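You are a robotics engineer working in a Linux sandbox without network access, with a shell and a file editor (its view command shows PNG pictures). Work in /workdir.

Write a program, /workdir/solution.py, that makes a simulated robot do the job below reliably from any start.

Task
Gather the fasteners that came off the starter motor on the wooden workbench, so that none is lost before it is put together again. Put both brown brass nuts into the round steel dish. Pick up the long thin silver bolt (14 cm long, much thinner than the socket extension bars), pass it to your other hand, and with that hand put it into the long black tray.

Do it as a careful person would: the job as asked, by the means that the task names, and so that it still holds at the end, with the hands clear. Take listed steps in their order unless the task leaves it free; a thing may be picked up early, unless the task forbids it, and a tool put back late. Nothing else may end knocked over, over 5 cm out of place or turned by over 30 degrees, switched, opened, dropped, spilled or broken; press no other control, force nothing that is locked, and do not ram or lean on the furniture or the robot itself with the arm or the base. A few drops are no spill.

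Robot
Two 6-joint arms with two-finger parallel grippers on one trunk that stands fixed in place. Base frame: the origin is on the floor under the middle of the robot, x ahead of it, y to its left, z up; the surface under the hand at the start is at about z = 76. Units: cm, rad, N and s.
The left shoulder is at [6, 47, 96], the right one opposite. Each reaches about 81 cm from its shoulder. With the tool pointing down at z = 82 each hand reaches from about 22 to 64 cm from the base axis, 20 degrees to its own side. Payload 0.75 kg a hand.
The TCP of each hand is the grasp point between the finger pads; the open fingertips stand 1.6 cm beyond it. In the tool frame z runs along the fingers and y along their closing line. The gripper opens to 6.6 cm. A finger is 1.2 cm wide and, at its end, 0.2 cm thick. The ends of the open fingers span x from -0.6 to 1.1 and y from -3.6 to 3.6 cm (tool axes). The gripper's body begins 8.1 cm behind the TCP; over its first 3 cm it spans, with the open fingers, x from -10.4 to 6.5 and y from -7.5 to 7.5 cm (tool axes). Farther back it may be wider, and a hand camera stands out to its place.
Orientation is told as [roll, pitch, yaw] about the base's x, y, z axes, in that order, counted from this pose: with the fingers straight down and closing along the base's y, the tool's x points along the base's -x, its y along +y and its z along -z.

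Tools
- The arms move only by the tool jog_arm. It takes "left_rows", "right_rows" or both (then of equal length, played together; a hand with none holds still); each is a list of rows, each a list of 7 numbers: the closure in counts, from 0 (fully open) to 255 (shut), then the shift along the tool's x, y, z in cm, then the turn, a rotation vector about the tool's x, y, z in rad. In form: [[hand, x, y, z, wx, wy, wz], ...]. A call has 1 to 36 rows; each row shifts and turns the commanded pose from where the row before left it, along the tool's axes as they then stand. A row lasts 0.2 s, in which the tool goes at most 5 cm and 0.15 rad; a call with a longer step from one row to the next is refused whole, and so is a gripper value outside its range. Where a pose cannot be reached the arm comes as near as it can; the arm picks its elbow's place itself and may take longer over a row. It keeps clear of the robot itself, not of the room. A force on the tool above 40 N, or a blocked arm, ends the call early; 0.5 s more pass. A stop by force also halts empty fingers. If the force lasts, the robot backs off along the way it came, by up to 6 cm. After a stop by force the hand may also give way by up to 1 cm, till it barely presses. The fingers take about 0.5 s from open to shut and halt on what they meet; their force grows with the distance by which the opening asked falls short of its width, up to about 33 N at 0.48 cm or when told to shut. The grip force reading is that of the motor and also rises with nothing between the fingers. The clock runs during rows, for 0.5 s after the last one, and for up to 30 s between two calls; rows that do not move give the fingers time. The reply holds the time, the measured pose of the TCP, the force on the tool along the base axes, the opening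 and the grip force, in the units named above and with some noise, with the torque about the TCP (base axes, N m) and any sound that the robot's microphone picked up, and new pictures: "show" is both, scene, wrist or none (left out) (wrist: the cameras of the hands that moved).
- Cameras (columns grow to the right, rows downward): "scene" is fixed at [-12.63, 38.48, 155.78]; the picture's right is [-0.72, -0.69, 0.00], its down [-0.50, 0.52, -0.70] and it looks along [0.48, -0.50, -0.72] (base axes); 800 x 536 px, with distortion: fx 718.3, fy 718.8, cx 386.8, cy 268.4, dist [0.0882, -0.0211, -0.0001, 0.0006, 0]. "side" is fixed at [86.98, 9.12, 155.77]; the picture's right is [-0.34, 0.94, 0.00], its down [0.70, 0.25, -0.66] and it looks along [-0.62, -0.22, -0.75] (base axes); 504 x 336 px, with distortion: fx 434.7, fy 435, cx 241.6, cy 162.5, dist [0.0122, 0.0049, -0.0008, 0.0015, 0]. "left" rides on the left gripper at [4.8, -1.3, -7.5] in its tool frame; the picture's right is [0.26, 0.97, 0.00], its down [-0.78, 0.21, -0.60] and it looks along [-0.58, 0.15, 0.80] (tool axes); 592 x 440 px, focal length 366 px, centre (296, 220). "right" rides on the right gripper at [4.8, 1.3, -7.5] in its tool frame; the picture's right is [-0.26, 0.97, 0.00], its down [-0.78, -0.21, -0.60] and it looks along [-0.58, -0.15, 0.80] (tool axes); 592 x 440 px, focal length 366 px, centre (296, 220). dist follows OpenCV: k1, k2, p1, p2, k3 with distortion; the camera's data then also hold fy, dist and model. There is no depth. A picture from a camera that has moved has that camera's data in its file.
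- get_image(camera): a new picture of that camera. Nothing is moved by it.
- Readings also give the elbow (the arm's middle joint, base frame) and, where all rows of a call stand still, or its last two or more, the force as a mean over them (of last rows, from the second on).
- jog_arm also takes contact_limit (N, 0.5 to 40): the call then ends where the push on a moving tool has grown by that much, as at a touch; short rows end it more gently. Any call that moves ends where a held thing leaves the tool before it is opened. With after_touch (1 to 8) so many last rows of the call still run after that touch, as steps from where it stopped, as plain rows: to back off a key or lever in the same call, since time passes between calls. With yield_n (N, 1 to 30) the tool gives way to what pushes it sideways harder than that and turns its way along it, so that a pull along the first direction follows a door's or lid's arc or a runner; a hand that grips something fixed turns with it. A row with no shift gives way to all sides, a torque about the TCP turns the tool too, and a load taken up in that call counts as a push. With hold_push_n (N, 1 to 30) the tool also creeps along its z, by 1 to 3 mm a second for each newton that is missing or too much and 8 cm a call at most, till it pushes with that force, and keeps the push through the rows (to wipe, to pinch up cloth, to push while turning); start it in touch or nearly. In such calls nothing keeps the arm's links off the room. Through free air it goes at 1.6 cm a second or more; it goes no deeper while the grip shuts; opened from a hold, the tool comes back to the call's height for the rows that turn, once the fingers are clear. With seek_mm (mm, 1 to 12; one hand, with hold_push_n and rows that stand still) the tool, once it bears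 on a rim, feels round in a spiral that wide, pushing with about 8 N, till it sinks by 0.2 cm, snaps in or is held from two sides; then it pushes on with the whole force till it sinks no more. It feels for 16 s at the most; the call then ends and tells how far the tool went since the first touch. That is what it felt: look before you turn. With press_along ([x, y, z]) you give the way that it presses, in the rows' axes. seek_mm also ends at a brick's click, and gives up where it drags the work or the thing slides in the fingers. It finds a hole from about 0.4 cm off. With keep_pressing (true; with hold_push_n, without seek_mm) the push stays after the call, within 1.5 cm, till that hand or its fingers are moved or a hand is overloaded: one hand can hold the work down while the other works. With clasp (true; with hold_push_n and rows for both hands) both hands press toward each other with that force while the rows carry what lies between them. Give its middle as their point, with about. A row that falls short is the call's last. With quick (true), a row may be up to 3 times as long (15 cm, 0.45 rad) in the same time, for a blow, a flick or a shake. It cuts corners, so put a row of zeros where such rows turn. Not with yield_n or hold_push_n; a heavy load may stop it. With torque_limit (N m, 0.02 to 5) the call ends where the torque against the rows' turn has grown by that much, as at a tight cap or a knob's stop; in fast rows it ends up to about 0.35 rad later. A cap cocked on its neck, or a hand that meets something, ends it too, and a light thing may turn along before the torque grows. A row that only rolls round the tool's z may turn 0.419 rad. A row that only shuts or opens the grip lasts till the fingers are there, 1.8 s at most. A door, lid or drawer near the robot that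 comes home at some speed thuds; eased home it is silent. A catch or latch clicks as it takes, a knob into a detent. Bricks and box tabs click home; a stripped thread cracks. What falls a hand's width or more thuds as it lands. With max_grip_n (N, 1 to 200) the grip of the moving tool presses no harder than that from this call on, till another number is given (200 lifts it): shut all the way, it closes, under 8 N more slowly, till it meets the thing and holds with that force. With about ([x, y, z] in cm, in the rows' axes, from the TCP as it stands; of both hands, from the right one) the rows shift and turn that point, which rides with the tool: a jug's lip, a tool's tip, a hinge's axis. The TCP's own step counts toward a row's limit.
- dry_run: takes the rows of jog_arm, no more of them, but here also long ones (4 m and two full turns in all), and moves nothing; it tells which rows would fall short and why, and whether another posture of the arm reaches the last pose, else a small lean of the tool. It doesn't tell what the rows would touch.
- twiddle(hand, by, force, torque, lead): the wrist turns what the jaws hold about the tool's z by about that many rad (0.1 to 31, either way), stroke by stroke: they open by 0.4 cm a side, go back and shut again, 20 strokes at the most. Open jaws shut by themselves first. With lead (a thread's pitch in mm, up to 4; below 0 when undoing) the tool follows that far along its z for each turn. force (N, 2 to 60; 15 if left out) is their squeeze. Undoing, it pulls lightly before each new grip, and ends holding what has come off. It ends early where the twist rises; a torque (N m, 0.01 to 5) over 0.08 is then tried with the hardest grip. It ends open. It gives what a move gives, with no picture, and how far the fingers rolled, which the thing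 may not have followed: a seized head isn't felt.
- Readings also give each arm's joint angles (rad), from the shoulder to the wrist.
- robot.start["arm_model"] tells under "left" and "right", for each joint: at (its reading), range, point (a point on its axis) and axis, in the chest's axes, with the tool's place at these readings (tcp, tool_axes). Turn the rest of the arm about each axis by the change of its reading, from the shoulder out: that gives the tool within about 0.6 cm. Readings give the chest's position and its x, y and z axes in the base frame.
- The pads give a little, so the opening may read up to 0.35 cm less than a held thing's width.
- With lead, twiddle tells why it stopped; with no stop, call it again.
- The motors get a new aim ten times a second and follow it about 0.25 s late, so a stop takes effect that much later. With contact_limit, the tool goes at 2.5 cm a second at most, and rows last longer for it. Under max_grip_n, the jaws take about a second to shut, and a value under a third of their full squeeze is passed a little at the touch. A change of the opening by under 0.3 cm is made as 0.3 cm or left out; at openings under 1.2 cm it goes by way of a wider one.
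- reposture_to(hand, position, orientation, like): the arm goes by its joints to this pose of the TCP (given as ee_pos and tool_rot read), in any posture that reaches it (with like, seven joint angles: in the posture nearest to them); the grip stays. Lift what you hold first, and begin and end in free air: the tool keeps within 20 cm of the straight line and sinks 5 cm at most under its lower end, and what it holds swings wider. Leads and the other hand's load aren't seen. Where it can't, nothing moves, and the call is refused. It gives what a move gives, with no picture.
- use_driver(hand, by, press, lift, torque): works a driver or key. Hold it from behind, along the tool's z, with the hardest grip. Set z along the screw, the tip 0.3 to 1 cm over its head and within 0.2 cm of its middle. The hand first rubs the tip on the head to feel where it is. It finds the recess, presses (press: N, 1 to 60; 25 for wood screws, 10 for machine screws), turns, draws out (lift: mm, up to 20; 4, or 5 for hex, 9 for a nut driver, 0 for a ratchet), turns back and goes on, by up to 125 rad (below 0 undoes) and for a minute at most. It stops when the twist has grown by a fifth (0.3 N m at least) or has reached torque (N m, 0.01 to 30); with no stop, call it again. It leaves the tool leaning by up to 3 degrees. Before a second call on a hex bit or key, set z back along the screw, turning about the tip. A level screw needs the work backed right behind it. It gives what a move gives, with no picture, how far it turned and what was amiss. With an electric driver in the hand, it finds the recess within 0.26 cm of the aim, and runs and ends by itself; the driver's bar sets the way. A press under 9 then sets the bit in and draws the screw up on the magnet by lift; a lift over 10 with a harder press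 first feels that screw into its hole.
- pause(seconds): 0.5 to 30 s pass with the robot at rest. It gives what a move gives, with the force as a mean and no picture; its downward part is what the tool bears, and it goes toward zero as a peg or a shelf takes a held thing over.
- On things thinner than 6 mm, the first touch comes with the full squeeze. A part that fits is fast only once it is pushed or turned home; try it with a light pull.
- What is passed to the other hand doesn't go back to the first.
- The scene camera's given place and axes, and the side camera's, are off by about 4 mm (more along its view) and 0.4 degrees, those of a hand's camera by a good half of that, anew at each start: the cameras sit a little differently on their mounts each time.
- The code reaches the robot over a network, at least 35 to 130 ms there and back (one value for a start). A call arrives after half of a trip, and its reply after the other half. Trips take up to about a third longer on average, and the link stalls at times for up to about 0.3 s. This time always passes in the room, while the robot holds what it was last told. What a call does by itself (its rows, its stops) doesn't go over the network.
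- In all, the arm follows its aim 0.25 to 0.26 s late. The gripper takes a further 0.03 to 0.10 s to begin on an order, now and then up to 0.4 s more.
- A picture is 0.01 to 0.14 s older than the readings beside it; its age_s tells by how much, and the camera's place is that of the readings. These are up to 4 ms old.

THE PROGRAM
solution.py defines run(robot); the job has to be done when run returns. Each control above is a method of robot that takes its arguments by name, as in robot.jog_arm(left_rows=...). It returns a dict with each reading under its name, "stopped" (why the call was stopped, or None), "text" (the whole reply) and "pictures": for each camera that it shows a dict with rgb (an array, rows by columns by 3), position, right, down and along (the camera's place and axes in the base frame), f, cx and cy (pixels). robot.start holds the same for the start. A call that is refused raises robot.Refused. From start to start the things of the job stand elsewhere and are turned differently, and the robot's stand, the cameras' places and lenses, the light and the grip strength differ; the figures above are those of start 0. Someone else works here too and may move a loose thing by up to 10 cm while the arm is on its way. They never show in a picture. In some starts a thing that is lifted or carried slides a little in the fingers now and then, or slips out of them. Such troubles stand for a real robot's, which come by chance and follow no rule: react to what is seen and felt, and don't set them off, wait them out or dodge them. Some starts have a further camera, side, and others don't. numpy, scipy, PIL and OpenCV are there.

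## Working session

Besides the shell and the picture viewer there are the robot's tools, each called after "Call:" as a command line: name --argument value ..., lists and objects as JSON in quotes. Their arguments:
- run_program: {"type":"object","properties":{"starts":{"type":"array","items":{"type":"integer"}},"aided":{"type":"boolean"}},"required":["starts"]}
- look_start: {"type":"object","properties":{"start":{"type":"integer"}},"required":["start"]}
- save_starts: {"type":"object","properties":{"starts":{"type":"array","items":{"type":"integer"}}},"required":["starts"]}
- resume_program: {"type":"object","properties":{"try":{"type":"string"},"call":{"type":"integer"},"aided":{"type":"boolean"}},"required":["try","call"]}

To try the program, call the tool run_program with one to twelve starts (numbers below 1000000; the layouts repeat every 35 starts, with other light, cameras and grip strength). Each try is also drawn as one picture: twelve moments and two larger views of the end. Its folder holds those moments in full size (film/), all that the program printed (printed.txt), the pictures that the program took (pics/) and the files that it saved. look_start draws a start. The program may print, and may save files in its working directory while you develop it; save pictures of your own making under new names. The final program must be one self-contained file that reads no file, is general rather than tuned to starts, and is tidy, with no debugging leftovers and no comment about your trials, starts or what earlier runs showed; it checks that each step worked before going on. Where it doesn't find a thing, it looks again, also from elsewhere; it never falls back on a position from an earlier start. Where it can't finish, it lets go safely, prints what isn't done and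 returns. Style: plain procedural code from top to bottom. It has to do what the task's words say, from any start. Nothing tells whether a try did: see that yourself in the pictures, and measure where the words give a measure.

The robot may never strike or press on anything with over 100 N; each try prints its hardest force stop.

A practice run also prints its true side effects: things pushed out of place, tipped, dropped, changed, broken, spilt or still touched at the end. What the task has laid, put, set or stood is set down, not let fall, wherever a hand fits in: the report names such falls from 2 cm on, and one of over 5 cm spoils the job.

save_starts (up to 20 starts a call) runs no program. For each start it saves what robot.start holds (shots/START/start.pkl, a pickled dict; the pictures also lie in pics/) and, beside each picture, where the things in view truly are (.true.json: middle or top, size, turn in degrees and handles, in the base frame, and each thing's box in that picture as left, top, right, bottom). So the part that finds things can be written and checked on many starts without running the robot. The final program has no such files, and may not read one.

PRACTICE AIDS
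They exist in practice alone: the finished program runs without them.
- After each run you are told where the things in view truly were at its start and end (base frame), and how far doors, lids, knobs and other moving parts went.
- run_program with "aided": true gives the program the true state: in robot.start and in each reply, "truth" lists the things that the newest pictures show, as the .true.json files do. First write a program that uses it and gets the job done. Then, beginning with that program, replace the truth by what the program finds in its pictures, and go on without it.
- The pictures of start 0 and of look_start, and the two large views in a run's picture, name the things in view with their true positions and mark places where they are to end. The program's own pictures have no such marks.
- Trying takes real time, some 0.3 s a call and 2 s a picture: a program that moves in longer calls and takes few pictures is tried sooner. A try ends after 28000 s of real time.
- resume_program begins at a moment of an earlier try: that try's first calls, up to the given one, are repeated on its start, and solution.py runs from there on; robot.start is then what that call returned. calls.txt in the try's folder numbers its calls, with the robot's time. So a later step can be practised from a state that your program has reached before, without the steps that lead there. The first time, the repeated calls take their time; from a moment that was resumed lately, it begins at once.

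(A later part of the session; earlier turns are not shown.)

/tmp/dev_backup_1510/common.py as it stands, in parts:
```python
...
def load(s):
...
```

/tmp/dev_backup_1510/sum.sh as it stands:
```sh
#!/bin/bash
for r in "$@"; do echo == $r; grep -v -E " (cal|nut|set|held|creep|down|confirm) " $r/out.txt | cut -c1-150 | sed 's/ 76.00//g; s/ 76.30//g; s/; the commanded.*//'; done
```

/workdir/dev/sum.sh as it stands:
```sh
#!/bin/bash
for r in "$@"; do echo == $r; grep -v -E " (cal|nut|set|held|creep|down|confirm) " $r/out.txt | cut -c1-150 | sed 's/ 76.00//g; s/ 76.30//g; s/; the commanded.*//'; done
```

Call:
run_program --starts '[267,268,270,272,273,274,245,252,257,260,269,271]'

```text
start 267: the program ran to its end; ended at 254 s after 188 calls; force stops 0; side effects: none; picture: runs/019_start267/film.png
truly, at the start (base frame, cm): terminal nut middle [32.2, 7.1, 76.3], turned 84.0 degrees; steel parts dish middle [44.9, -2.8, 78.1], turned -11.0 degrees; terminal nut middle [47.2, 21.2, 76.3], turned -179.0 degrees; 5 mm through bolt middle [40.0, 14.0, 76.3], turned -90.0 degrees; black tray top [40.7, -23.6, 76.4], turned 3.0 degrees; parts tray middle [40.7, -23.6, 78.8], turned 3.0 degrees; left case latch middle [55.8, -16.7, 76.5], turned to 0.0 degrees (shut -90.0, open 0.0); pinion middle [58.2, 23.9, 81.4], turned to 0.0 degrees (shut 0.0, open 360.0); swivel adapter middle [62.0, -15.6, 78.0], turned -180.0 degrees; swivel block middle [62.0, -16.5, 78.0], turned to -0.0 degrees (shut -40.0, open 40.0); swivel adapter's drive middle [62.0, -17.5, 78.0], turned to 0.0 degrees (shut -40.0, open 40.0); tee bar head middle [64.5, -20.4, 77.9], slid to -0.0 (shut -4.9, open 4.9); sliding tee bar middle [64.8, -20.4, 78.0], turned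 -180.0 degrees; right case latch middle [55.8, -36.0, 76.5], turned to 0.0 degrees (shut -90.0, open 0.0); long extension bar middle [66.8, -21.8, 78.0], turned 0.0 degrees; starter motor middle [67.7, 17.6, 79.6], turned -117.0 degrees
truly, at the end (base frame, cm): terminal nut middle [43.5, -0.1, 77.7], turned 77.0 degrees; steel parts dish middle [44.9, -2.8, 78.1], turned -11.0 degrees; terminal nut middle [47.5, -1.3, 77.7], turned 136.0 degrees; 5 mm through bolt middle [40.6, -23.9, 76.7], turned 91.0 degrees; black tray top [40.7, -23.6, 76.4], turned 3.0 degrees; parts tray middle [40.7, -23.6, 78.8], turned 3.0 degrees; right case latch middle [55.8, -36.0, 76.5], turned to 0.0 degrees (shut -90.0, open 0.0); pinion middle [58.2, 23.9, 81.4], turned to 0.0 degrees (shut 0.0, open 360.0)
truly, parts that move: left case latch turns from -90 (shut) to 0 (open) degrees: 0 at the start, 0 to 0 on the way, 0 at the end; pinion turns from 0 (shut) to 360 (open) degrees: 0 at the start, 0 to 0 on the way, 0 at the end; swivel block turns from -40 (shut) to 40 (open) degrees: -0 at the start, -0 to -0 on the way, -0 at the end; swivel adapter's drive turns from -40 (shut) to 40 (open) degrees: 0 at the start, 0 to 0 on the way, 0 at the end; tee bar head slides from -49 (shut) to 49 (open) mm: -0 at the start, -0 to -0 on the way, -0 at the end; right case latch turns from -90 (shut) to 0 (open) degrees: 0 at the start, 0 to 0 on the way, 0 at the end
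Done: both nuts are in the dish and the bolt is in the tray.

start 268: the program ran to its end; ended at 614 s after 442 calls; force stops 0; side effects: none; picture: runs/019_start268/film.png
truly, at the start (base frame, cm): terminal nut middle [41.4, 16.2, 76.3], turned 153.0 degrees; steel parts dish middle [39.6, -8.4, 78.1], turned 37.0 degrees; terminal nut middle [45.2, 11.1, 76.3], turned 57.0 degrees; 5 mm through bolt middle [40.0, 4.0, 76.3], turned -90.0 degrees; black tray top [36.1, -37.4, 76.4], turned -99.0 degrees; parts tray middle [36.1, -37.4, 78.8], turned -99.0 degrees; pinion middle [58.2, 13.9, 81.4], turned to 0.0 degrees (shut 0.0, open 360.0); left case latch middle [55.8, -26.7, 76.5], turned to 0.0 degrees (shut -90.0, open 0.0); swivel adapter middle [62.0, -25.6, 78.0], turned -180.0 degrees; swivel block middle [62.0, -26.5, 78.0], turned to -0.0 degrees (shut -40.0, open 40.0); swivel adapter's drive middle [62.0, -27.5, 78.0], turned to 0.0 degrees (shut -40.0, open 40.0)
truly, at the end (base frame, cm): terminal nut middle [38.6, -5.8, 77.7], turned 120.0 degrees; steel parts dish middle [39.6, -8.4, 78.1], turned 37.0 degrees; terminal nut middle [38.6, -9.7, 77.7], turned -1.0 degrees; 5 mm through bolt middle [36.4, -37.8, 76.7], turned -9.0 degrees; black tray top [36.0, -37.4, 76.4], turned -99.0 degrees; parts tray middle [36.0, -37.4, 78.8], turned -99.0 degrees; right case latch middle [55.8, -46.0, 76.5], turned to 0.0 degrees (shut -90.0, open 0.0); left case latch middle [55.8, -26.7, 76.5], turned to 0.0 degrees (shut -90.0, open 0.0)
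truly, parts that move: pinion turns from 0 (shut) to 360 (open) degrees: 0 at the start, 0 to 0 on the way, 0 at the end; left case latch turns from -90 (shut) to 0 (open) degrees: 0 at the start, 0 to 0 on the way, 0 at the end; swivel block turns from -40 (shut) to 40 (open) degrees: -0 at the start, -0 to -0 on the way, -0 at the end; swivel adapter's drive turns from -40 (shut) to 40 (open) degrees: 0 at the start, 0 to 0 on the way, 0 at the end; right case latch turns from -90 (shut) to 0 (open) degrees: 0 at the start, 0 to 0 on the way, 0 at the end; tee bar head slides from -49 (shut) to 49 (open) mm: -0 at the start, -0 to -0 on the way, -0 at the end; ratchet reversing lever turns from -25 (shut) to 0 (open) degrees: -25 at the start, -25 to -25 on the way, -25 at the end
Starting over: stopped in row 5 (left hand): the held thing left the tool; the commanded pose is now the measured one
Starting over: stopped in row 5 (left hand): the held thing left the tool; the commanded pose is now the measured one
Starting over: stopped in row 5 (left hand): the held thing left the tool; the commanded pose is now the measured one
Starting over: the bolt isn't seen in the other hand
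Done: both nuts are in the dish and the bolt is in the tray.

start 270: the program ran to its end; ended at 261 s after 200 calls; force stops 0; side effects: none; picture: runs/019_start270/film.png
truly, at the start (base frame, cm): terminal nut middle [33.2, 3.2, 76.3], turned -123.0 degrees; steel parts dish middle [35.4, -11.9, 78.1], turned -99.0 degrees; terminal nut middle [46.6, 13.7, 76.3], turned -96.0 degrees; 5 mm through bolt middle [40.0, -1.0, 76.3], turned -90.0 degrees; black tray top [41.1, -45.8, 76.4], turned -70.0 degrees; parts tray middle [41.1, -45.8, 78.8], turned -70.0 degrees; left case latch middle [55.8, -31.7, 76.5], turned to 0.0 degrees (shut -90.0, open 0.0); swivel adapter middle [62.0, -30.6, 78.0], turned -180.0 degrees; swivel block middle [62.0, -31.5, 78.0], turned to -0.0 degrees (shut -40.0, open 40.0); swivel adapter's drive middle [62.0, -32.5, 78.0], turned to 0.0 degrees (shut -40.0, open 40.0); tee bar head middle [64.5, -35.4, 77.9], slid to -0.0 (shut -4.9, open 4.9); sliding tee bar middle [64.8, -35.4, 78.0], turned 180.0 degrees; long extension bar middle [66.8, -36.8, 78.0], turned 0.0 degrees; right case latch middle [55.8, -51.0, 76.5], turned to 0.0 degrees (shut -90.0, open 0.0); pinion middle [58.2, 8.9, 81.4], turned to 0.0 degrees (shut 0.0, open 360.0); ratchet reversing lever middle [70.2, -31.8, 78.7], turned to -25.0 degrees (shut -25.0, open 0.0)
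truly, at the end (base frame, cm): terminal nut middle [32.8, -12.2, 77.7], turned -151.0 degrees; steel parts dish middle [35.4, -11.9, 78.1], turned -99.0 degrees; terminal nut middle [34.6, -9.5, 77.7], turned -121.0 degrees; 5 mm through bolt middle [40.9, -45.5, 76.7], turned 19.0 degrees; black tray top [41.4, -45.7, 76.4], turned -69.0 degrees; parts tray middle [41.4, -45.7, 78.8], turned -69.0 degrees; right case latch middle [55.8, -51.0, 76.5], turned to 0.0 degrees (shut -90.0, open 0.0); left case latch middle [55.8, -31.7, 76.5], turned to 0.0 degrees (shut -90.0, open 0.0); swivel adapter's drive middle [62.0, -32.5, 78.0], turned to 0.0 degrees (shut -40.0, open 40.0); swivel block middle [62.0, -31.5, 78.0], turned to -0.0 degrees (shut -40.0, open 40.0); swivel adapter middle [62.0, -30.6, 78.0], turned -180.0 degrees
truly, parts that move: left case latch turns from -90 (shut) to 0 (open) degrees: 0 at the start, 0 to 0 on the way, 0 at the end; swivel block turns from -40 (shut) to 40 (open) degrees: -0 at the start, -0 to -0 on the way, -0 at the end; swivel adapter's drive turns from -40 (shut) to 40 (open) degrees: 0 at the start, 0 to 0 on the way, 0 at the end; tee bar head slides from -49 (shut) to 49 (open) mm: -0 at the start, -0 to -0 on the way, -0 at the end; right case latch turns from -90 (shut) to 0 (open) degrees: 0 at the start, 0 to 0 on the way, 0 at the end; pinion turns from 0 (shut) to 360 (open) degrees: 0 at the start, 0 to 0 on the way, 0 at the end; ratchet reversing lever turns from -25 (shut) to 0 (open) degrees: -25 at the start, -25 to -25 on the way, -25 at the end
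Done: both nuts are in the dish and the bolt is in the tray.

start 272: the program ran to its end; ended at 260 s after 194 calls; force stops 0; side effects: none; picture: runs/019_start272/film.png
truly, at the start (base frame, cm): terminal nut middle [34.4, 25.9, 76.3], turned 123.0 degrees; steel parts dish middle [40.5, -3.7, 78.1], turned -162.0 degrees; terminal nut middle [48.5, 13.2, 76.3], turned 166.0 degrees; 5 mm through bolt middle [40.0, 9.0, 76.3], turned -90.0 degrees; black tray top [41.0, -36.2, 76.4], turned 119.0 degrees; left case latch middle [55.8, -21.7, 76.5], turned to 0.0 degrees (shut -90.0, open 0.0); parts tray middle [41.0, -36.2, 78.8], turned 119.0 degrees; swivel adapter middle [62.0, -20.6, 78.0], turned -180.0 degrees; swivel block middle [62.0, -21.5, 78.0], turned to -0.0 degrees (shut -40.0, open 40.0); swivel adapter's drive middle [62.0, -22.5, 78.0], turned to 0.0 degrees (shut -40.0, open 40.0); pinion middle [58.2, 18.9, 81.4], turned to 0.0 degrees (shut 0.0, open 360.0); tee bar head middle [64.5, -25.4, 77.9], slid to -0.0 (shut -4.9, open 4.9); sliding tee bar middle [64.8, -25.4, 78.0], turned 180.0 degrees; drive adapter middle [69.7, -16.5, 76.9], turned -112.0 degrees
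truly, at the end (base frame, cm): terminal nut middle [39.0, -1.0, 77.7], turned 75.0 degrees; steel parts dish middle [40.5, -3.7, 78.1], turned -162.0 degrees; terminal nut middle [43.0, -2.0, 77.7], turned 136.0 degrees; 5 mm through bolt middle [40.8, -36.5, 76.7], turned 28.0 degrees; black tray top [41.0, -36.2, 76.4], turned 119.0 degrees; parts tray middle [41.0, -36.2, 78.8], turned 119.0 degrees; right case latch middle [55.8, -41.0, 76.5], turned to 0.0 degrees (shut -90.0, open 0.0); left case latch middle [55.8, -21.7, 76.5], turned to 0.0 degrees (shut -90.0, open 0.0); pinion middle [58.2, 18.9, 81.4], turned to 0.0 degrees (shut 0.0, open 360.0)
truly, parts that move: left case latch turns from -90 (shut) to 0 (open) degrees: 0 at the start, 0 to 0 on the way, 0 at the end; swivel block turns from -40 (shut) to 40 (open) degrees: -0 at the start, -0 to -0 on the way, -0 at the end; swivel adapter's drive turns from -40 (shut) to 40 (open) degrees: 0 at the start, 0 to 0 on the way, 0 at the end; pinion turns from 0 (shut) to 360 (open) degrees: 0 at the start, 0 to 0 on the way, 0 at the end; tee bar head slides from -49 (shut) to 49 (open) mm: -0 at the start, -0 to -0 on the way, -0 at the end; right case latch turns from -90 (shut) to 0 (open) degrees: 0 at the start, 0 to 0 on the way, 0 at the end
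Done: both nuts are in the dish and the bolt is in the tray.

start 273: the program ran to its end; ended at 266 s after 198 calls; force stops 0; side effects: none; picture: runs/019_start273/film.png
truly, at the start (base frame, cm): terminal nut middle [27.6, 4.5, 76.3], turned 43.0 degrees; steel parts dish middle [37.5, -10.1, 78.1], turned -172.0 degrees; terminal nut middle [40.7, 15.9, 76.3], turned -131.0 degrees; 5 mm through bolt middle [40.0, 4.0, 76.3], turned -90.0 degrees; black tray top [35.6, -34.8, 76.4], turned -19.0 degrees; pinion middle [58.2, 13.9, 81.4], turned to 0.0 degrees (shut 0.0, open 360.0); starter motor middle [67.7, 7.6, 79.6], turned -117.0 degrees; parts tray middle [35.6, -34.8, 78.8], turned -19.0 degrees
truly, at the end (base frame, cm): terminal nut middle [35.0, -10.4, 77.7], turned 30.0 degrees; steel parts dish middle [37.5, -10.1, 78.1], turned -172.0 degrees; terminal nut middle [36.4, -7.7, 77.7], turned 179.0 degrees; 5 mm through bolt middle [35.3, -35.3, 76.7], turned 68.0 degrees; black tray top [35.5, -35.1, 76.4], turned -20.0 degrees; parts tray middle [35.5, -35.1, 78.8], turned -20.0 degrees; right case latch middle [55.8, -46.0, 76.5], turned to 0.0 degrees (shut -90.0, open 0.0); left case latch middle [55.8, -26.7, 76.5], turned to 0.0 degrees (shut -90.0, open 0.0)
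truly, parts that move: pinion turns from 0 (shut) to 360 (open) degrees: 0 at the start, 0 to 0 on the way, 0 at the end; right case latch turns from -90 (shut) to 0 (open) degrees: 0 at the start, 0 to 0 on the way, 0 at the end; left case latch turns from -90 (shut) to 0 (open) degrees: 0 at the start, 0 to 0 on the way, 0 at the end; swivel adapter's drive turns from -40 (shut) to 40 (open) degrees: 0 at the start, 0 to 0 on the way, 0 at the end; swivel block turns from -40 (shut) to 40 (open) degrees: -0 at the start, -0 to -0 on the way, -0 at the end; tee bar head slides from -49 (shut) to 49 (open) mm: -0 at the start, -0 to -0 on the way, -0 at the end
Done: both nuts are in the dish and the bolt is in the tray.

start 274: the program ran to its end; ended at 368 s after 262 calls; force stops 0; side effects: none; picture: runs/019_start274/film.png
truly, at the start (base frame, cm): terminal nut middle [36.7, 8.5, 76.3], turned 176.0 degrees; steel parts dish middle [38.3, -13.0, 78.1], turned 16.0 degrees; terminal nut middle [49.9, 11.7, 76.3], turned -81.0 degrees; 5 mm through bolt middle [40.0, -1.0, 76.3], turned -90.0 degrees; black tray top [41.1, -40.7, 76.4], turned -126.0 degrees; pinion middle [58.2, 8.9, 81.4], turned to 0.0 degrees (shut 0.0, open 360.0); pinion shaft middle [59.6, 8.2, 81.2], slid to -0.0 (shut 0.0, open 1.1); parts tray middle [41.1, -40.7, 78.8], turned -126.0 degrees; starter motor middle [67.7, 2.6, 79.6], turned -117.0 degrees; left case latch middle [55.8, -31.7, 76.5], turned to 0.0 degrees (shut -90.0, open 0.0); swivel adapter middle [62.0, -30.6, 78.0], turned -180.0 degrees; swivel block middle [62.0, -31.5, 78.0], turned to -0.0 degrees (shut -40.0, open 40.0); swivel adapter's drive middle [62.0, -32.5, 78.0],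 turned to 0.0 degrees (shut -40.0, open 40.0); tee bar head middle [64.5, -35.4, 77.9], slid to -0.0 (shut -4.9, open 4.9); sliding tee bar middle [64.8, -35.4, 78.0], turned -180.0 degrees; long extension bar middle [66.8, -36.8, 78.0], turned 0.0 degrees
truly, at the end (base frame, cm): terminal nut middle [35.2, -13.4, 77.7], turned 151.0 degrees; steel parts dish middle [38.3, -13.0, 78.1], turned 16.0 degrees; terminal nut middle [37.5, -11.6, 77.7], turned -120.0 degrees; 5 mm through bolt middle [41.1, -40.6, 76.7], turned 144.0 degrees; black tray top [40.7, -40.5, 76.4], turned -126.0 degrees; parts tray middle [40.7, -40.5, 78.8], turned -126.0 degrees; right case latch middle [55.8, -51.0, 76.5], turned to 0.0 degrees (shut -90.0, open 0.0); left case latch middle [55.8, -31.7, 76.5], turned to 0.0 degrees (shut -90.0, open 0.0); swivel adapter's drive middle [62.0, -32.5, 78.0], turned to 0.0 degrees (shut -40.0, open 40.0); swivel block middle [62.0, -31.5, 78.0], turned to -0.0 degrees (shut -40.0, open 40.0); swivel adapter middle [62.0, -30.6, 78.0], turned -180.0 degrees
truly, parts that move: pinion turns from 0 (shut) to 360 (open) degrees: 0 at the start, 0 to 0 on the way, 0 at the end; pinion shaft slides from 0 (shut) to 11 (open) mm: -0 at the start, -0 to -0 on the way, -0 at the end; left case latch turns from -90 (shut) to 0 (open) degrees: 0 at the start, 0 to 0 on the way, 0 at the end; swivel block turns from -40 (shut) to 40 (open) degrees: -0 at the start, -0 to -0 on the way, -0 at the end; swivel adapter's drive turns from -40 (shut) to 40 (open) degrees: 0 at the start, 0 to 0 on the way, 0 at the end; tee bar head slides from -49 (shut) to 49 (open) mm: -0 at the start, -0 to -0 on the way, -0 at the end; right case latch turns from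 -90 (shut) to 0 (open) degrees: 0 at the start, 0 to 0 on the way, 0 at the end; ratchet reversing lever turns from -25 (shut) to 0 (open) degrees: -25 at the start, -25 to -25 on the way, -25 at the end
Starting over: stopped in row 5 (left hand): the held thing left the tool; the commanded pose is now the measured one
Done: both nuts are in the dish and the bolt is in the tray.

start 245: the program ran to its end; ended at 266 s after 202 calls; force stops 0; side effects: none; picture: runs/019_start245/film.png
truly, at the start (base frame, cm): terminal nut middle [30.8, 10.4, 76.3], turned 6.0 degrees; steel parts dish middle [38.3, -1.6, 78.1], turned -174.0 degrees; terminal nut middle [45.2, 17.6, 76.3], turned -121.0 degrees; 5 mm through bolt middle [40.0, 9.0, 76.3], turned -90.0 degrees; black tray top [36.7, -27.5, 76.4], turned -126.0 degrees; parts tray middle [36.7, -27.5, 78.8], turned -126.0 degrees; left case latch middle [55.8, -21.7, 76.5], turned to 0.0 degrees (shut -90.0, open 0.0); pinion middle [58.2, 18.9, 81.4], turned to 0.0 degrees (shut 0.0, open 360.0); swivel adapter middle [62.0, -20.6, 78.0], turned -180.0 degrees; swivel block middle [62.0, -21.5, 78.0], turned to -0.0 degrees (shut -40.0, open 40.0); swivel adapter's drive middle [62.0, -22.5, 78.0], turned to 0.0 degrees (shut -40.0, open 40.0); tee bar head middle [64.5, -25.4, 77.9], slid to -0.0 (shut -4.9, open 4.9); sliding tee bar middle [64.8, -25.4, 78.0], turned 180.0 degrees; long extension bar middle [66.8, -26.8, 78.0], turned 0.0 degrees; right case latch middle [55.8, -41.0, 76.5], turned to 0.0 degrees (shut -90.0, open 0.0); starter motor middle [67.7, 12.6, 79.6], turned -117.0 degrees
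truly, at the end (base frame, cm): terminal nut middle [46.6, 0.5, 77.7], turned 0.0 degrees; steel parts dish middle [48.0, -2.2, 78.1], turned -174.0 degrees; terminal nut middle [47.1, -3.5, 77.7], turned -166.0 degrees; 5 mm through bolt middle [37.0, -28.0, 76.7], turned 142.0 degrees; black tray top [37.0, -27.7, 76.4], turned -126.0 degrees; parts tray middle [37.0, -27.7, 78.8], turned -126.0 degrees; right case latch middle [55.8, -41.0, 76.5], turned to 0.0 degrees (shut -90.0, open 0.0); pinion middle [58.2, 18.9, 81.4], turned to 0.0 degrees (shut 0.0, open 360.0); left case latch middle [55.8, -21.7, 76.5], turned to 0.0 degrees (shut -90.0, open 0.0)
truly, parts that move: left case latch turns from -90 (shut) to 0 (open) degrees: 0 at the start, 0 to 0 on the way, 0 at the end; pinion turns from 0 (shut) to 360 (open) degrees: 0 at the start, 0 to 0 on the way, 0 at the end; swivel block turns from -40 (shut) to 40 (open) degrees: -0 at the start, -0 to -0 on the way, -0 at the end; swivel adapter's drive turns from -40 (shut) to 40 (open) degrees: 0 at the start, 0 to 0 on the way, 0 at the end; tee bar head slides from -49 (shut) to 49 (open) mm: -0 at the start, -0 to -0 on the way, -0 at the end; right case latch turns from -90 (shut) to 0 (open) degrees: 0 at the start, 0 to 0 on the way, 0 at the end; ratchet reversing lever turns from -25 (shut) to 0 (open) degrees: -25 at the start, -25 to -25 on the way, -25 at the end
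Done: both nuts are in the dish and the bolt is in the tray.

start 252: the program ran to its end; ended at 344 s after 255 calls; force stops 0; side effects: none; picture: runs/019_start252/film.png
truly, at the start (base frame, cm): terminal nut middle [27.6, 6.9, 76.3], turned -103.0 degrees; steel parts dish middle [35.3, -5.6, 78.1], turned 89.0 degrees; terminal nut middle [47.4, -2.0, 76.3], turned 159.0 degrees; 5 mm through bolt middle [40.0, 4.0, 76.3], turned -90.0 degrees; black tray top [39.7, -37.1, 76.4], turned -150.0 degrees; parts tray middle [39.7, -37.1, 78.8], turned -150.0 degrees; pinion middle [58.2, 13.9, 81.4], turned to 0.0 degrees (shut 0.0, open 360.0); left case latch middle [55.8, -26.7, 76.5], turned to 0.0 degrees (shut -90.0, open 0.0); swivel adapter middle [62.0, -25.6, 78.0], turned -180.0 degrees; swivel block middle [62.0, -26.5, 78.0], turned to -0.0 degrees (shut -40.0, open 40.0); swivel adapter's drive middle [62.0, -27.5, 78.0], turned to 0.0 degrees (shut -40.0, open 40.0); tee bar head middle [64.5, -30.4, 77.9], slid to -0.0 (shut -4.9, open 4.9); sliding tee bar middle [64.8, -30.4, 78.0], turned 180.0 degrees; starter motor middle [67.7, 7.6, 79.6], turned -117.0 degrees; right case latch middle [55.8, -46.0, 76.5], turned to 0.0 degrees (shut -90.0, open 0.0); long extension bar middle [66.8, -31.8, 78.0], turned 0.0 degrees
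truly, at the end (base frame, cm): terminal nut middle [34.0, -2.8, 77.7], turned -105.0 degrees; steel parts dish middle [35.3, -5.6, 78.1], turned 89.0 degrees; terminal nut middle [32.3, -6.1, 77.7], turned 149.0 degrees; 5 mm through bolt middle [39.2, -37.9, 76.7], turned 119.0 degrees; black tray top [39.7, -37.1, 76.4], turned -150.0 degrees; parts tray middle [39.7, -37.1, 78.8], turned -150.0 degrees; right case latch middle [55.8, -46.0, 76.5], turned to 0.0 degrees (shut -90.0, open 0.0); left case latch middle [55.8, -26.7, 76.5], turned to 0.0 degrees (shut -90.0, open 0.0)
truly, parts that move: pinion turns from 0 (shut) to 360 (open) degrees: 0 at the start, 0 to 0 on the way, 0 at the end; left case latch turns from -90 (shut) to 0 (open) degrees: 0 at the start, 0 to 0 on the way, 0 at the end; swivel block turns from -40 (shut) to 40 (open) degrees: -0 at the start, -0 to -0 on the way, -0 at the end; swivel adapter's drive turns from -40 (shut) to 40 (open) degrees: 0 at the start, 0 to 0 on the way, 0 at the end; tee bar head slides from -49 (shut) to 49 (open) mm: -0 at the start, -0 to -0 on the way, -0 at the end; right case latch turns from -90 (shut) to 0 (open) degrees: 0 at the start, 0 to 0 on the way, 0 at the end; pinion shaft slides from 0 (shut) to 11 (open) mm: -0 at the start, -0 to -0 on the way, -0 at the end; ratchet reversing lever turns from -25 (shut) to 0 (open) degrees: -25 at the start, -25 to -25 on the way, -25 at the end
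Starting over: stopped in row 5 (left hand): the held thing left the tool; the commanded pose is now the measured one
Done: both nuts are in the dish and the bolt is in the tray.

start 257: the program ran to its end; ended at 410 s after 312 calls; force stops 0; side effects: none; picture: runs/019_start257/film.png
truly, at the start (base frame, cm): terminal nut middle [39.6, 20.8, 76.3], turned 162.0 degrees; steel parts dish middle [37.4, -19.0, 78.1], turned 153.0 degrees; terminal nut middle [50.8, 12.8, 76.3], turned -161.0 degrees; 5 mm through bolt middle [40.0, 4.0, 76.3], turned -90.0 degrees; black tray top [41.2, -41.4, 76.4], turned -177.0 degrees; pinion middle [58.2, 13.9, 81.4], turned to 0.0 degrees (shut 0.0, open 360.0); starter motor middle [67.7, 7.6, 79.6], turned -117.0 degrees; black hex key middle [69.0, -4.3, 76.2], turned 2.0 degrees; parts tray middle [41.2, -41.4, 78.8], turned -177.0 degrees; left case latch middle [55.8, -26.7, 76.5], turned to 0.0 degrees (shut -90.0, open 0.0)
truly, at the end (base frame, cm): terminal nut middle [39.9, -20.5, 77.7], turned 135.0 degrees; steel parts dish middle [37.4, -19.0, 78.1], turned 153.0 degrees; terminal nut middle [35.5, -21.8, 77.7], turned -165.0 degrees; 5 mm through bolt middle [41.7, -41.6, 76.7], turned 92.0 degrees; black tray top [41.2, -41.4, 76.4], turned -177.0 degrees; parts tray middle [41.2, -41.4, 78.8], turned -177.0 degrees; right case latch middle [55.8, -46.0, 76.5], turned to 0.0 degrees (shut -90.0, open 0.0); left case latch middle [55.8, -26.7, 76.5], turned to 0.0 degrees (shut -90.0, open 0.0); swivel adapter's drive middle [62.0, -27.5, 78.0], turned to 0.0 degrees (shut -40.0, open 40.0); swivel block middle [62.0, -26.5, 78.0], turned to -0.0 degrees (shut -40.0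, open 40.0)
truly, parts that move: pinion turns from 0 (shut) to 360 (open) degrees: 0 at the start, 0 to 0 on the way, 0 at the end; left case latch turns from -90 (shut) to 0 (open) degrees: 0 at the start, 0 to 0 on the way, 0 at the end; right case latch turns from -90 (shut) to 0 (open) degrees: 0 at the start, 0 to 0 on the way, 0 at the end; swivel adapter's drive turns from -40 (shut) to 40 (open) degrees: 0 at the start, 0 to 0 on the way, 0 at the end; swivel block turns from -40 (shut) to 40 (open) degrees: -0 at the start, -0 to -0 on the way, -0 at the end; tee bar head slides from -49 (shut) to 49 (open) mm: -0 at the start, -0 to -0 on the way, -0 at the end; ratchet reversing lever turns from -25 (shut) to 0 (open) degrees: -25 at the start, -25 to -25 on the way, -25 at the end
Done: both nuts are in the dish and the bolt is in the tray.

start 260: the program ran to its end; ended at 278 s after 201 calls; force stops 0; side effects: none; picture: runs/019_start260/film.png
truly, at the start (base frame, cm): terminal nut middle [31.6, -10.1, 76.3], turned -21.0 degrees; steel parts dish middle [44.5, -16.7, 78.1], turned 174.0 degrees; terminal nut middle [43.7, -0.1, 76.3], turned 151.0 degrees; 5 mm through bolt middle [40.0, -6.0, 76.3], turned -90.0 degrees; black tray top [36.0, -49.2, 76.4], turned -41.0 degrees; pinion middle [58.2, 3.9, 81.4], turned to 0.0 degrees (shut 0.0, open 360.0); parts tray middle [36.0, -49.2, 78.8], turned -41.0 degrees; starter motor middle [67.7, -2.4, 79.6], turned -117.0 degrees; left case latch middle [55.8, -36.7, 76.5], turned to 0.0 degrees (shut -90.0, open 0.0); swivel adapter's drive middle [62.0, -37.5, 78.0], turned to 0.0 degrees (shut -40.0, open 40.0); swivel block middle [62.0, -36.5, 78.0], turned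 to -0.0 degrees (shut -40.0, open 40.0); swivel adapter middle [62.0, -35.6, 78.0], turned -180.0 degrees; right case latch middle [55.8, -56.0, 76.5], turned to 0.0 degrees (shut -90.0, open 0.0); tee bar head middle [64.5, -40.4, 77.9], slid to -0.0 (shut -4.9, open 4.9); sliding tee bar middle [64.8, -40.4, 78.0], turned 180.0 degrees; black hex key middle [68.9, -14.3, 76.2], turned 2.0 degrees
truly, at the end (base frame, cm): terminal nut middle [47.2, -18.5, 77.7], turned -45.0 degrees; steel parts dish middle [44.5, -16.7, 78.1], turned 173.0 degrees; terminal nut middle [42.8, -19.6, 77.7], turned 135.0 degrees; 5 mm through bolt middle [35.6, -49.6, 76.7], turned 50.0 degrees; black tray top [35.8, -49.4, 76.4], turned -41.0 degrees; parts tray middle [35.8, -49.4, 78.8], turned -41.0 degrees; left case latch middle [55.8, -36.7, 76.5], turned to 0.0 degrees (shut -90.0, open 0.0); right case latch middle [55.8, -56.0, 76.5], turned to 0.0 degrees (shut -90.0, open 0.0); swivel adapter's drive middle [62.0, -37.5, 78.0], turned to 0.0 degrees (shut -40.0, open 40.0); swivel block middle [62.0, -36.5, 78.0], turned to -0.0 degrees (shut -40.0, open 40.0); swivel adapter middle [62.0, -35.6, 78.0], turned -180.0 degrees; tee bar head middle [64.5, -40.4, 77.9], slid to -0.0 (shut -4.9, open 4.9); sliding tee bar middle [64.8, -40.4, 78.0], turned 180.0 degrees
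truly, parts that move: pinion turns from 0 (shut) to 360 (open) degrees: 0 at the start, 0 to 0 on the way, 0 at the end; left case latch turns from -90 (shut) to 0 (open) degrees: 0 at the start, 0 to 0 on the way, 0 at the end; swivel adapter's drive turns from -40 (shut) to 40 (open) degrees: 0 at the start, 0 to 0 on the way, 0 at the end; swivel block turns from -40 (shut) to 40 (open) degrees: -0 at the start, -0 to -0 on the way, -0 at the end; right case latch turns from -90 (shut) to 0 (open) degrees: 0 at the start, 0 to 0 on the way, 0 at the end; tee bar head slides from -49 (shut) to 49 (open) mm: -0 at the start, -0 to -0 on the way, -0 at the end; ratchet reversing lever turns from -25 (shut) to 0 (open) degrees: -25 at the start, -25 to -25 on the way, -25 at the end
Done: both nuts are in the dish and the bolt is in the tray.

start 269: the program ran to its end; ended at 252 s after 187 calls; force stops 0; side effects: none; picture: runs/019_start269/film.png
truly, at the start (base frame, cm): terminal nut middle [50.8, 12.8, 76.3], turned -22.0 degrees; steel parts dish middle [50.0, -3.0, 78.1], turned -90.0 degrees; terminal nut middle [42.5, 20.1, 76.3], turned 87.0 degrees; 5 mm through bolt middle [45.0, 9.0, 76.3], turned -90.0 degrees; black tray top [34.3, -12.2, 76.4], turned 88.0 degrees; parts tray middle [34.3, -12.2, 78.8], turned 88.0 degrees; left case latch middle [60.8, -21.7, 76.5], turned to 0.0 degrees (shut -90.0, open 0.0); swivel adapter middle [67.0, -20.6, 78.0], turned -180.0 degrees; swivel block middle [67.0, -21.5, 78.0], turned to -0.0 degrees (shut -40.0, open 40.0); swivel adapter's drive middle [67.0, -22.5, 78.0], turned to 0.0 degrees (shut -40.0, open 40.0)
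truly, at the end (base frame, cm): terminal nut middle [51.0, -4.3, 77.7], turned -46.0 degrees; steel parts dish middle [49.9, -2.9, 78.1], turned -91.0 degrees; terminal nut middle [49.5, -1.6, 77.7], turned 74.0 degrees; 5 mm through bolt middle [34.7, -12.2, 76.7], turned 176.0 degrees; black tray top [34.1, -12.3, 76.4], turned 88.0 degrees; parts tray middle [34.1, -12.3, 78.8], turned 88.0 degrees; right case latch middle [60.8, -41.0, 76.5], turned to 0.0 degrees (shut -90.0, open 0.0)
truly, parts that move: left case latch turns from -90 (shut) to 0 (open) degrees: 0 at the start, 0 to 0 on the way, 0 at the end; swivel block turns from -40 (shut) to 40 (open) degrees: -0 at the start, -0 to -0 on the way, -0 at the end; swivel adapter's drive turns from -40 (shut) to 40 (open) degrees: 0 at the start, 0 to 0 on the way, 0 at the end; right case latch turns from -90 (shut) to 0 (open) degrees: 0 at the start, 0 to 0 on the way, 0 at the end; pinion turns from 0 (shut) to 360 (open) degrees: 0 at the start, 0 to 0 on the way, 0 at the end; tee bar head slides from -49 (shut) to 49 (open) mm: -0 at the start, -0 to -0 on the way, -0 at the end
Done: both nuts are in the dish and the bolt is in the tray.

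start 271: the program ran to its end; ended at 462 s after 333 calls; force stops 0; side effects: none; picture: runs/019_start271/film.png
truly, at the start (base frame, cm): terminal nut middle [37.5, 12.3, 76.3], turned -71.0 degrees; steel parts dish middle [34.2, -20.7, 78.1], turned 169.0 degrees; terminal nut middle [45.3, -2.2, 76.3], turned 171.0 degrees; 5 mm through bolt middle [40.0, -6.0, 76.3], turned -90.0 degrees; black tray top [35.6, -46.1, 76.4], turned -62.0 degrees; pinion middle [58.2, 3.9, 81.4], turned to 0.0 degrees (shut 0.0, open 360.0); parts tray middle [35.6, -46.1, 78.8], turned -62.0 degrees; left case latch middle [55.8, -36.7, 76.5], turned to 0.0 degrees (shut -90.0, open 0.0); swivel adapter middle [62.0, -35.6, 78.0], turned -180.0 degrees; swivel block middle [62.0, -36.5, 78.0], turned to -0.0 degrees (shut -40.0, open 40.0); swivel adapter's drive middle [62.0, -37.5, 78.0], turned to 0.0 degrees (shut -40.0, open 40.0); starter motor middle [67.7, -2.4, 79.6], turned -117.0 degrees
truly, at the end (base frame, cm): terminal nut middle [32.1, -23.5, 77.7], turned -105.0 degrees; steel parts dish middle [34.2, -20.7, 78.1], turned 169.0 degrees; terminal nut middle [36.4, -22.3, 77.7], turned 135.0 degrees; 5 mm through bolt middle [35.2, -46.6, 76.7], turned 26.0 degrees; black tray top [35.3, -46.3, 76.4], turned -63.0 degrees; parts tray middle [35.3, -46.3, 78.8], turned -63.0 degrees; left case latch middle [55.8, -36.7, 76.5], turned to 0.0 degrees (shut -90.0, open 0.0); right case latch middle [55.8, -56.0, 76.5], turned to 0.0 degrees (shut -90.0, open 0.0); swivel adapter's drive middle [62.0, -37.5, 78.0], turned to 0.0 degrees (shut -40.0, open 40.0); swivel block middle [62.0, -36.5, 78.0], turned to -0.0 degrees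 (shut -40.0, open 40.0); swivel adapter middle [62.0, -35.6, 78.0], turned -180.0 degrees; tee bar head middle [64.5, -40.4, 77.9], slid to -0.0 (shut -4.9, open 4.9); sliding tee bar middle [64.8, -40.4, 78.0], turned 180.0 degrees
truly, parts that move: pinion turns from 0 (shut) to 360 (open) degrees: 0 at the start, 0 to 0 on the way, 0 at the end; left case latch turns from -90 (shut) to 0 (open) degrees: 0 at the start, 0 to 0 on the way, 0 at the end; swivel block turns from -40 (shut) to 40 (open) degrees: -0 at the start, -0 to -0 on the way, -0 at the end; swivel adapter's drive turns from -40 (shut) to 40 (open) degrees: 0 at the start, 0 to 0 on the way, 0 at the end; right case latch turns from -90 (shut) to 0 (open) degrees: 0 at the start, 0 to 0 on the way, 0 at the end; tee bar head slides from -49 (shut) to 49 (open) mm: -0 at the start, -0 to -0 on the way, -0 at the end
Starting over: the bolt isn't in the left hand
Starting over: the left hand can't reach [33.  0. 85.]
Done: both nuts are in the dish and the bolt is in the tray.
```

```bash
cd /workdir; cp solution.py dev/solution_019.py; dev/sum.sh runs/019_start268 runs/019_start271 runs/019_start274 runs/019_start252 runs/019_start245
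```

```text
== runs/019_start268
23 survey dish [39.97 -8.23] tray [36.70 -36.97] 1.41 nuts [[41.88 16.39] [45.76 11.29]] in [] bolt [[33.60 4.16] [47.60
23 put_nut left [41.88 16.39] 0.01 3.30
46 touch 76.60 off [-0.11 0.07 0.00]
47 grip 1.24
51 place 3.56 [39.07 -5.54 77.40] -60.00 20
68 put_nut left [45.76 11.29] 0.12 5.87
87 touch 76.65 off [-0.33 0.08 0.00]
88 grip 1.21
92 place 5.58 [39.07 -9.65 77.40] -60.00 30
112 seen [0.40 -0.02 0.00] [True False] 14.20
112 bolt [48.00 4.16 34.00 4.15] plan 0.24 [37.00 4.15] 0.06 0 0.00
127 seen [0.60 0.05 0.00] [False True] 15.00
129 grip 0.31 [-0.06 -0.06 0.62]
161 survey dish [39.97 -8.17] tray [36.70 -37.03] 1.41 nuts [] in [[39.14 -9.70 77.70] [39.11 -5.71 77.70]] bolt [[33.05 2.73] [47.0
166 seen [0.41 0.05 0.00] [False True] 14.41
166 bolt [33.47 2.80 47.45 3.55] plan 0.40 [36.46 2.96] 3.08 5 0.00
182 seen [0.62 0.09 0.00] [False True] 15.02
184 grip 0.31 [-0.01 -0.01 0.63]
216 survey dish [39.97 -8.17] tray [36.63 -37.87] 1.41 nuts [] in [[39.16 -9.71 77.70] [39.13 -5.71 77.70]] bolt [[32.65 2.49] [46.6
221 seen [0.31 0.06 0.00] [True False] 14.22
221 bolt [46.95 3.33 32.97 2.56] plan 0.41 [35.96 2.72] 3.16 5 0.00
237 seen [0.71 0.09 0.00] [False True] 15.04
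239 grip 0.34 [0.06 -0.01 0.63]
271 survey dish [39.97 -8.10] tray [36.77 -37.03] 1.41 nuts [] in [[39.13 -9.70 77.70] [39.10 -5.70 77.70]] bolt [[31.75 2.06] [45.7
276 seen [0.42 0.07 0.00] [False True] 14.42
276 bolt [32.17 2.14 46.14 3.10] plan 0.42 [35.17 2.34] 3.94 0 0.00
292 seen [-0.32 -0.70 0.00] [False False] 3.32
294 grip 0.31 [0.03 -0.09 0.61]
305 TROUBLE the bolt isn't seen in the other hand
310 empty left 0.00 [28.89 10.80]
358 survey dish [39.93 -8.23] tray [36.73 -37.03] 1.41 nuts [] in [[39.14 -9.65 77.70] [39.12 -5.68 77.70]] bolt [[21.39 14.91] [33.
363 seen [-0.24 0.34 0.00] [False True] 5.92
363 bolt [21.15 15.25 33.32 8.33] plan 0.00 [30.71 9.81] -29.64 0 0.00
381 seen [0.32 -0.14 0.00] [False True] 6.86
383 grip 0.31 [0.06 -0.26 0.51]
394 pass [40.71 5.30 84.69] [35.91 5.27 84.68] [1.00 0.02 0.01] -3.79 0
397 pass at [0.01 -0.01 -0.82]
398 grip 0.34
== runs/019_start271
23 survey dish [33.93 -20.27] tray [34.90 -45.47] 2.05 nuts [[37.29 12.59] [45.10 -1.88]] in [] bolt [[32.75 -5.59] [46.
23 put_nut right [45.10 -1.88] 1.80 0.01
41 touch 76.08 off [0.03 -0.06 0.00]
42 grip 1.25
46 place 0.01 [36.70 -21.77 77.40] 15.00 0
69 put_nut right [37.29 12.59] 7.15 0.01
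86 touch 76.06 off [-0.09 0.10 0.00]
87 grip 1.25
91 place 0.01 [32.60 -22.86 77.40] 15.00 0
120 seen [0.30 -0.24 0.00] [False True] 14.00
120 bolt [33.05 -5.94 47.05 -5.90] plan 4.28 [36.05 -5.94] 0.17 20 -0.14
139 grip 0.00 [0.18 -0.20 0.43]
139 TROUBLE the bolt isn't in the left hand
169 survey dish [33.87 -20.27] tray [34.90 -45.47] 2.06 nuts [] in [[32.18 -23.14 77.70] [36.26 -21.90 77.70]] bolt [[39.20 -10.23] 
174 seen [0.10 -0.29 0.00] [False True] 13.90
174 bolt [39.30 -10.63 53.30 -10.51] plan 15.70 [42.30 -10.60] 0.48 25 -0.41
192 seen [0.00 -0.03 0.00] [False False] 12.00
194 grip 0.31 [0.22 -0.00 0.60]
196 TROUBLE the left hand can't reach [33.  0. 85.]
199 empty left 2.78 [28.54 8.00]
248 survey dish [33.87 -20.30] tray [35.50 -46.70] 2.05 nuts [] in [[32.12 -23.14 77.70] [36.22 -21.92 77.70]] bolt [[25.79 10.09] [
253 seen [0.13 -0.22 0.00] [False True] 14.05
253 bolt [25.86 9.78 37.95 2.73] plan 0.00 [28.45 8.26] -30.23 0 0.00
272 seen [-0.02 0.01 0.00] [False False] 7.60
274 grip 0.31 [0.01 0.09 0.17]
285 pass [32.93 0.08 84.85] [37.74 0.95 85.44] [1.00 0.01 -0.02] 4.52 2
288 pass at [-0.13 0.05 -0.72]
289 grip 0.35
== runs/019_start274
23 survey dish [38.33 -12.83] tray [41.20 -41.13] 0.93 nuts [[36.80 8.60] [50.04 11.70]] in [] bolt [[33.10 -0.91] [47.1
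23 put_nut right [36.80 8.60] 3.97 0.01
41 touch 76.05 off [-0.22 -0.06 0.00]
42 grip 1.20
46 place 0.01 [35.57 -13.43 77.40] 30.00 0
69 put_nut left [50.04 11.70] 0.50 9.43
88 touch 76.06 off [-0.37 0.07 0.00]
107 touch 76.10 off [-0.04 -0.03 0.00]
108 grip 1.22
112 place 6.45 [37.50 -11.28 77.40] -60.00 30
133 seen [0.20 0.03 0.00] [True False] 13.90
133 bolt [47.30 -0.97 33.30 -0.89] plan 1.42 [36.30 -0.91] -0.33 5 -0.14
149 seen [0.10 -0.00 0.00] [False True] 14.30
151 grip 0.32 [0.11 0.05 0.20]
183 survey dish [38.27 -12.83] tray [41.27 -41.13] 0.93 nuts [] in [[37.55 -11.65 77.70] [35.30 -13.44 77.70]] bolt [[33.16 -0.35] [
188 seen [0.01 0.04 0.00] [False True] 14.12
188 bolt [33.18 -0.29 47.16 -1.03] plan 1.18 [36.17 -0.45] -3.03 10 0.00
203 seen [0.21 -0.01 0.00] [False True] 14.34
205 grip 0.32 [0.14 -0.28 0.10]
216 pass [32.95 0.56 85.46] [37.75 0.47 85.69] [1.00 -0.02 0.00] 3.90 2
219 pass at [-0.01 0.03 -0.84]
220 grip 0.34
== runs/019_start252
23 survey dish [35.47 -5.67] tray [39.60 -37.90] 0.52 nuts [[47.38 -2.12] [27.37 6.64]] in [] bolt [[33.05 3.94] [47.05 
23 put_nut left [27.37 6.64] 0.00 0.97
47 touch 76.33 off [-0.14 0.04 0.00]
48 grip 1.20
52 place 0.82 [33.90 -2.84 77.40] -45.00 10
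71 put_nut right [47.38 -2.12] 2.38 0.00
91 touch 76.39 off [-0.22 0.14 0.00]
92 grip 1.20
96 place 0.00 [32.50 -5.73 77.40] 30.00 0
125 seen [0.10 -0.06 0.00] [True False] 6.50
125 bolt [47.15 3.96 33.15 3.81] plan 1.64 [44.15 3.93] 0.63 10 -0.14
141 seen [0.10 0.03 0.00] [False True] 6.70
143 grip 0.32 [0.13 0.19 0.50]
175 survey dish [35.20 -5.47] tray [39.60 -37.90] 0.52 nuts [] in [[33.93 -2.79 77.70] [32.19 -6.19 77.70]] bolt [[34.45 3.82] [48.4
180 seen [0.01 -0.12 0.00] [False True] 6.10
180 bolt [34.46 3.67 48.45 4.18] plan 1.89 [45.45 4.07] 2.09 10 -0.14
196 seen [0.21 0.04 0.00] [False True] 6.81
198 grip 0.32 [-0.00 0.10 0.50]
209 pass [40.81 7.97 85.28] [36.02 8.56 85.41] [1.00 -0.01 0.00] -3.72 0
212 pass at [-0.03 0.14 -0.91]
213 grip 0.32
== runs/019_start245
23 survey dish [37.77 -1.13] tray [37.13 -26.97] 0.95 nuts [[44.70 18.13] [30.37 10.80]] in [] bolt [[32.60 9.49] [46.60
23 put_nut left [30.37 10.80] 0.00 0.19
48 touch 76.08 off [-0.11 0.05 0.00]
49 grip 1.22
57 scan dish {place=[47.43 -1.80] yaw=0.00 seen=0.65 contrast=0.88}
59 place 2.90 [46.03 0.80 77.40] -60.00 20
77 put_nut left [44.70 18.13] 0.00 4.59
98 touch 76.04 off [-0.12 0.13 0.00]
99 grip 1.22
103 place 4.55 [46.63 -3.19 77.40] -45.00 30
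124 seen [0.10 -0.20 0.00] [False True] 14.10
124 bolt [32.70 9.29 46.70 9.31] plan 0.20 [35.70 9.30] 0.06 0 0.00
142 seen [-0.00 -0.04 0.00] [False False] 9.50
144 grip 0.30 [-0.08 0.08 0.07]
155 pass [33.01 11.66 85.27] [37.80 12.39 85.70] [1.00 -0.00 0.03] 4.09 2
159 pass at [0.03 0.12 -0.93]
160 grip 0.34
```

```bash
cd /workdir; cat > dev/t10.py <<'E'
import pickle,sys,numpy as np
np.set_printoptions(precision=2,suppress=True,linewidth=200)
log,cal=pickle.load(open(f'/workdir/runs/{sys.argv[1]}/log.pkl','rb'))
h=sys.argv[2]
for a in sys.argv[3:]:
    i0,i1=map(int,a.split('-'))
    for i in range(i0,i1+1):
        n,kw,r=log[i]; print(i,n[:4],len(kw.get(h+'_rows',[])),'t',r['time_s'],'pos',np.array(r[h+'_ee_pos']),'w',r[h+'_gripper_width'],'gf',r[h+'_grip_force'],'F',np.array(r[h+'_wrist_force']),(r['stopped'] or '')[:50], [k for k in r if 'sound' in k or 'heard' in k] )
        if r['stopped']: print('   ',r['text'][-260:].replace('\n',' | '))
    print()
E
python dev/t10.py 019_start268 left 126-132 183-186 293-299 382-386; ls runs/019_start268/pics | tr '\n' ' '
```

```text
126 jog_ 3 t 169.0 pos [37.21  4.73 77.74] w 1.95 gf 0.0 F [-3.9  6.7  7.2]  []
127 jog_ 1 t 169.9 pos [37.21  4.73 77.74] w 1.95 gf 0.1 F [-4.1  6.1  7. ]  []
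128 jog_ 1 t 170.7 pos [37.21  4.73 77.74] w 1.95 gf 0.0 F [-4.4  6.2  7.5]  []
129 jog_ 4 t 172.5 pos [37.18  4.67 77.74] w 0.31 gf 24.1 F [-7.   9.9  6.5]  []
130 repo 0 t 173.2 pos [37.19  4.68 77.74] w 0.31 gf 24.3 F [-0.7  1.9  9.2]  []
131 jog_ 5 t 175.4 pos [37.24  4.43 85.67] w 0.0 gf 17.7 F [-0.8  1.5  0.5] stopped in row 5 (left hand): the held thing left  []
    oints allow a turn about the tool's z of: [3.84, -2.094] | chest position: [-0.01, -0.01, 96.0] | chest axes: [[1.0, 0.0, 0.0], [0.0, 1.0, 0.0], [0.0, 0.0, 1.0]] | stopped in row 5 (left hand): the held thing left the tool; the commanded pose is now the measured one
132 jog_ 2 t 176.4 pos [37.24  4.42 85.67] w 0.0 gf 17.5 F [-0.9  1.   0. ]  []

183 jog_ 1 t 248.7 pos [36.6   3.72 77.69] w 1.98 gf 0.0 F [-0.4  1.   7.4]  []
184 jog_ 4 t 250.3 pos [36.59  3.67 77.68] w 0.31 gf 23.7 F [-2.6  4.8  6.3]  []
185 repo 0 t 251.1 pos [36.6   3.67 77.68] w 0.31 gf 24.4 F [-1.2  0.9  8.6]  []
186 jog_ 5 t 253.1 pos [36.56  3.53 85.2 ] w 0.0 gf 19.5 F [-0.5  0.2  0. ] stopped in row 5 (left hand): the held thing left  []
    oints allow a turn about the tool's z of: [4.014, -1.92] | chest position: [-0.01, -0.01, 96.0] | chest axes: [[1.0, 0.0, 0.0], [0.0, 1.0, 0.0], [0.0, 0.0, 1.0]] | stopped in row 5 (left hand): the held thing left the tool; the commanded pose is now the measured one

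293 jog_ 1 t 405.1 pos [35.46  2.93 77.72] w 1.98 gf 0.1 F [-1.7  3.1  6.7]  []
294 jog_ 4 t 406.7 pos [35.46  2.89 77.72] w 0.31 gf 24.2 F [ 0.9 -0.1  7.8]  []
295 repo 0 t 407.5 pos [35.47  2.89 77.72] w 0.31 gf 24.4 F [-0.5  0.5  8.9]  []
296 jog_ 5 t 409.1 pos [35.58  2.64 85.57] w 0.31 gf 23.4 F [-0.6  0.6 -8.5]  []
297 jog_ 17 t 413.2 pos [35.55  7.11 86.46] w 0.31 gf 23.4 F [ 11.5  -5.3 -10. ]  []
298 repo 0 t 414.0 pos [35.58  7.13 86.48] w 0.31 gf 23.4 F [10.  -7.1 -9.8]  []
299 jog_ 0 t 417.0 pos [35.53  7.14 86.5 ] w 0.31 gf 23.7 F [ 8.8 -5.2 -8.8]  []

382 jog_ 1 t 528.7 pos [30.93  9.89 77.72] w 1.98 gf 0.1 F [-6.5  8.8  8.7]  []
383 jog_ 4 t 530.3 pos [30.93  9.82 77.7 ] w 0.31 gf 24.5 F [0.2 2.  6.2]  []
384 repo 0 t 531.1 pos [30.93  9.82 77.7 ] w 0.31 gf 24.7 F [-0.8  0.8  7.3]  []
385 jog_ 5 t 532.7 pos [30.99  9.56 85.68] w 0.31 gf 24.0 F [-1.2  0.6 -7.9]  []
386 jog_ 15 t 536.5 pos [42.48  7.17 85.86] w 0.31 gf 23.9 F [13.3 -6.8 -9.3]  []

000_left.json 000_left.png 000_right.json 000_right.png 000_scene.json 000_scene.png 000_side.json 000_side.png 006_left.json 006_left.png 008_left.json 008_left.png 011_left.json 011_left.png 013_left.json 013_left.png 019_right.json 019_right.png 021_right.json 021_right.png 024_right.json 024_right.png 026_right.json 026_right.png 029_right.json 029_right.png 035_left.json 035_left.png 057_left.json 057_left.png 063_left.json 063_left.png 084_left.json 084_left.png 089_left.json 089_left.png 107_left.json 107_left.png 113_left.json 113_left.png 131_left.json 131_left.png 136_left.json 136_left.png 153_left.json 153_left.png 168_left.json 168_left.png 171_left.json 171_left.png 173_left.json 173_left.png 175_left.json 175_left.png 180_right.json 180_right.png 182_right.json 182_right.png 184_right.json 184_right.png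 186_right.json 186_right.png 189_right.json 189_right.png 191_right.json 191_right.png 197_left.json 197_left.png 214_left.json 214_left.png 229_left.json 229_left.png 232_left.json 232_left.png 234_left.json 234_left.png 236_left.json 236_left.png 241_right.json 241_right.png 243_right.json 243_right.png 245_right.json 245_right.png 247_right.json 247_right.png 249_right.json 249_right.png 252_right.json 252_right.png 257_left.json 257_left.png 274_left.json 274_left.png 289_left.json 289_left.png 291_left.json 291_left.png 293_left.json 293_left.png 296_left.json 296_left.png 300_right.json 300_right.png 302_right.json 302_right.png 304_right.json 304_right.png 306_right.json 306_right.png 308_right.json 308_right.png 311_right.json 311_right.png 316_left.json 316_left.png 333_left.json 333_left.png 342_right.json 342_right.png 347_right.json 347_right.png 375_left.json 375_left.png 382_left.json 382_left.png 384_left.json 384_left.png 386_left.json 386_left.png 388_left.json 388_left.png 392_right.json 392_right.png 394_right.json 394_right.png 396_right.json 396_right.png 398_right.json 398_right.png 401_right.json 401_right.png 403_right.json 403_right.png 408_left.json 408_left.png 427_left.json 427_left.png 436_right.json 436_right.png 440_right.json 440_right.png 453_right.json 453_right.png 482_right.json 482_right.png 485_right.json 485_right.png 
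```

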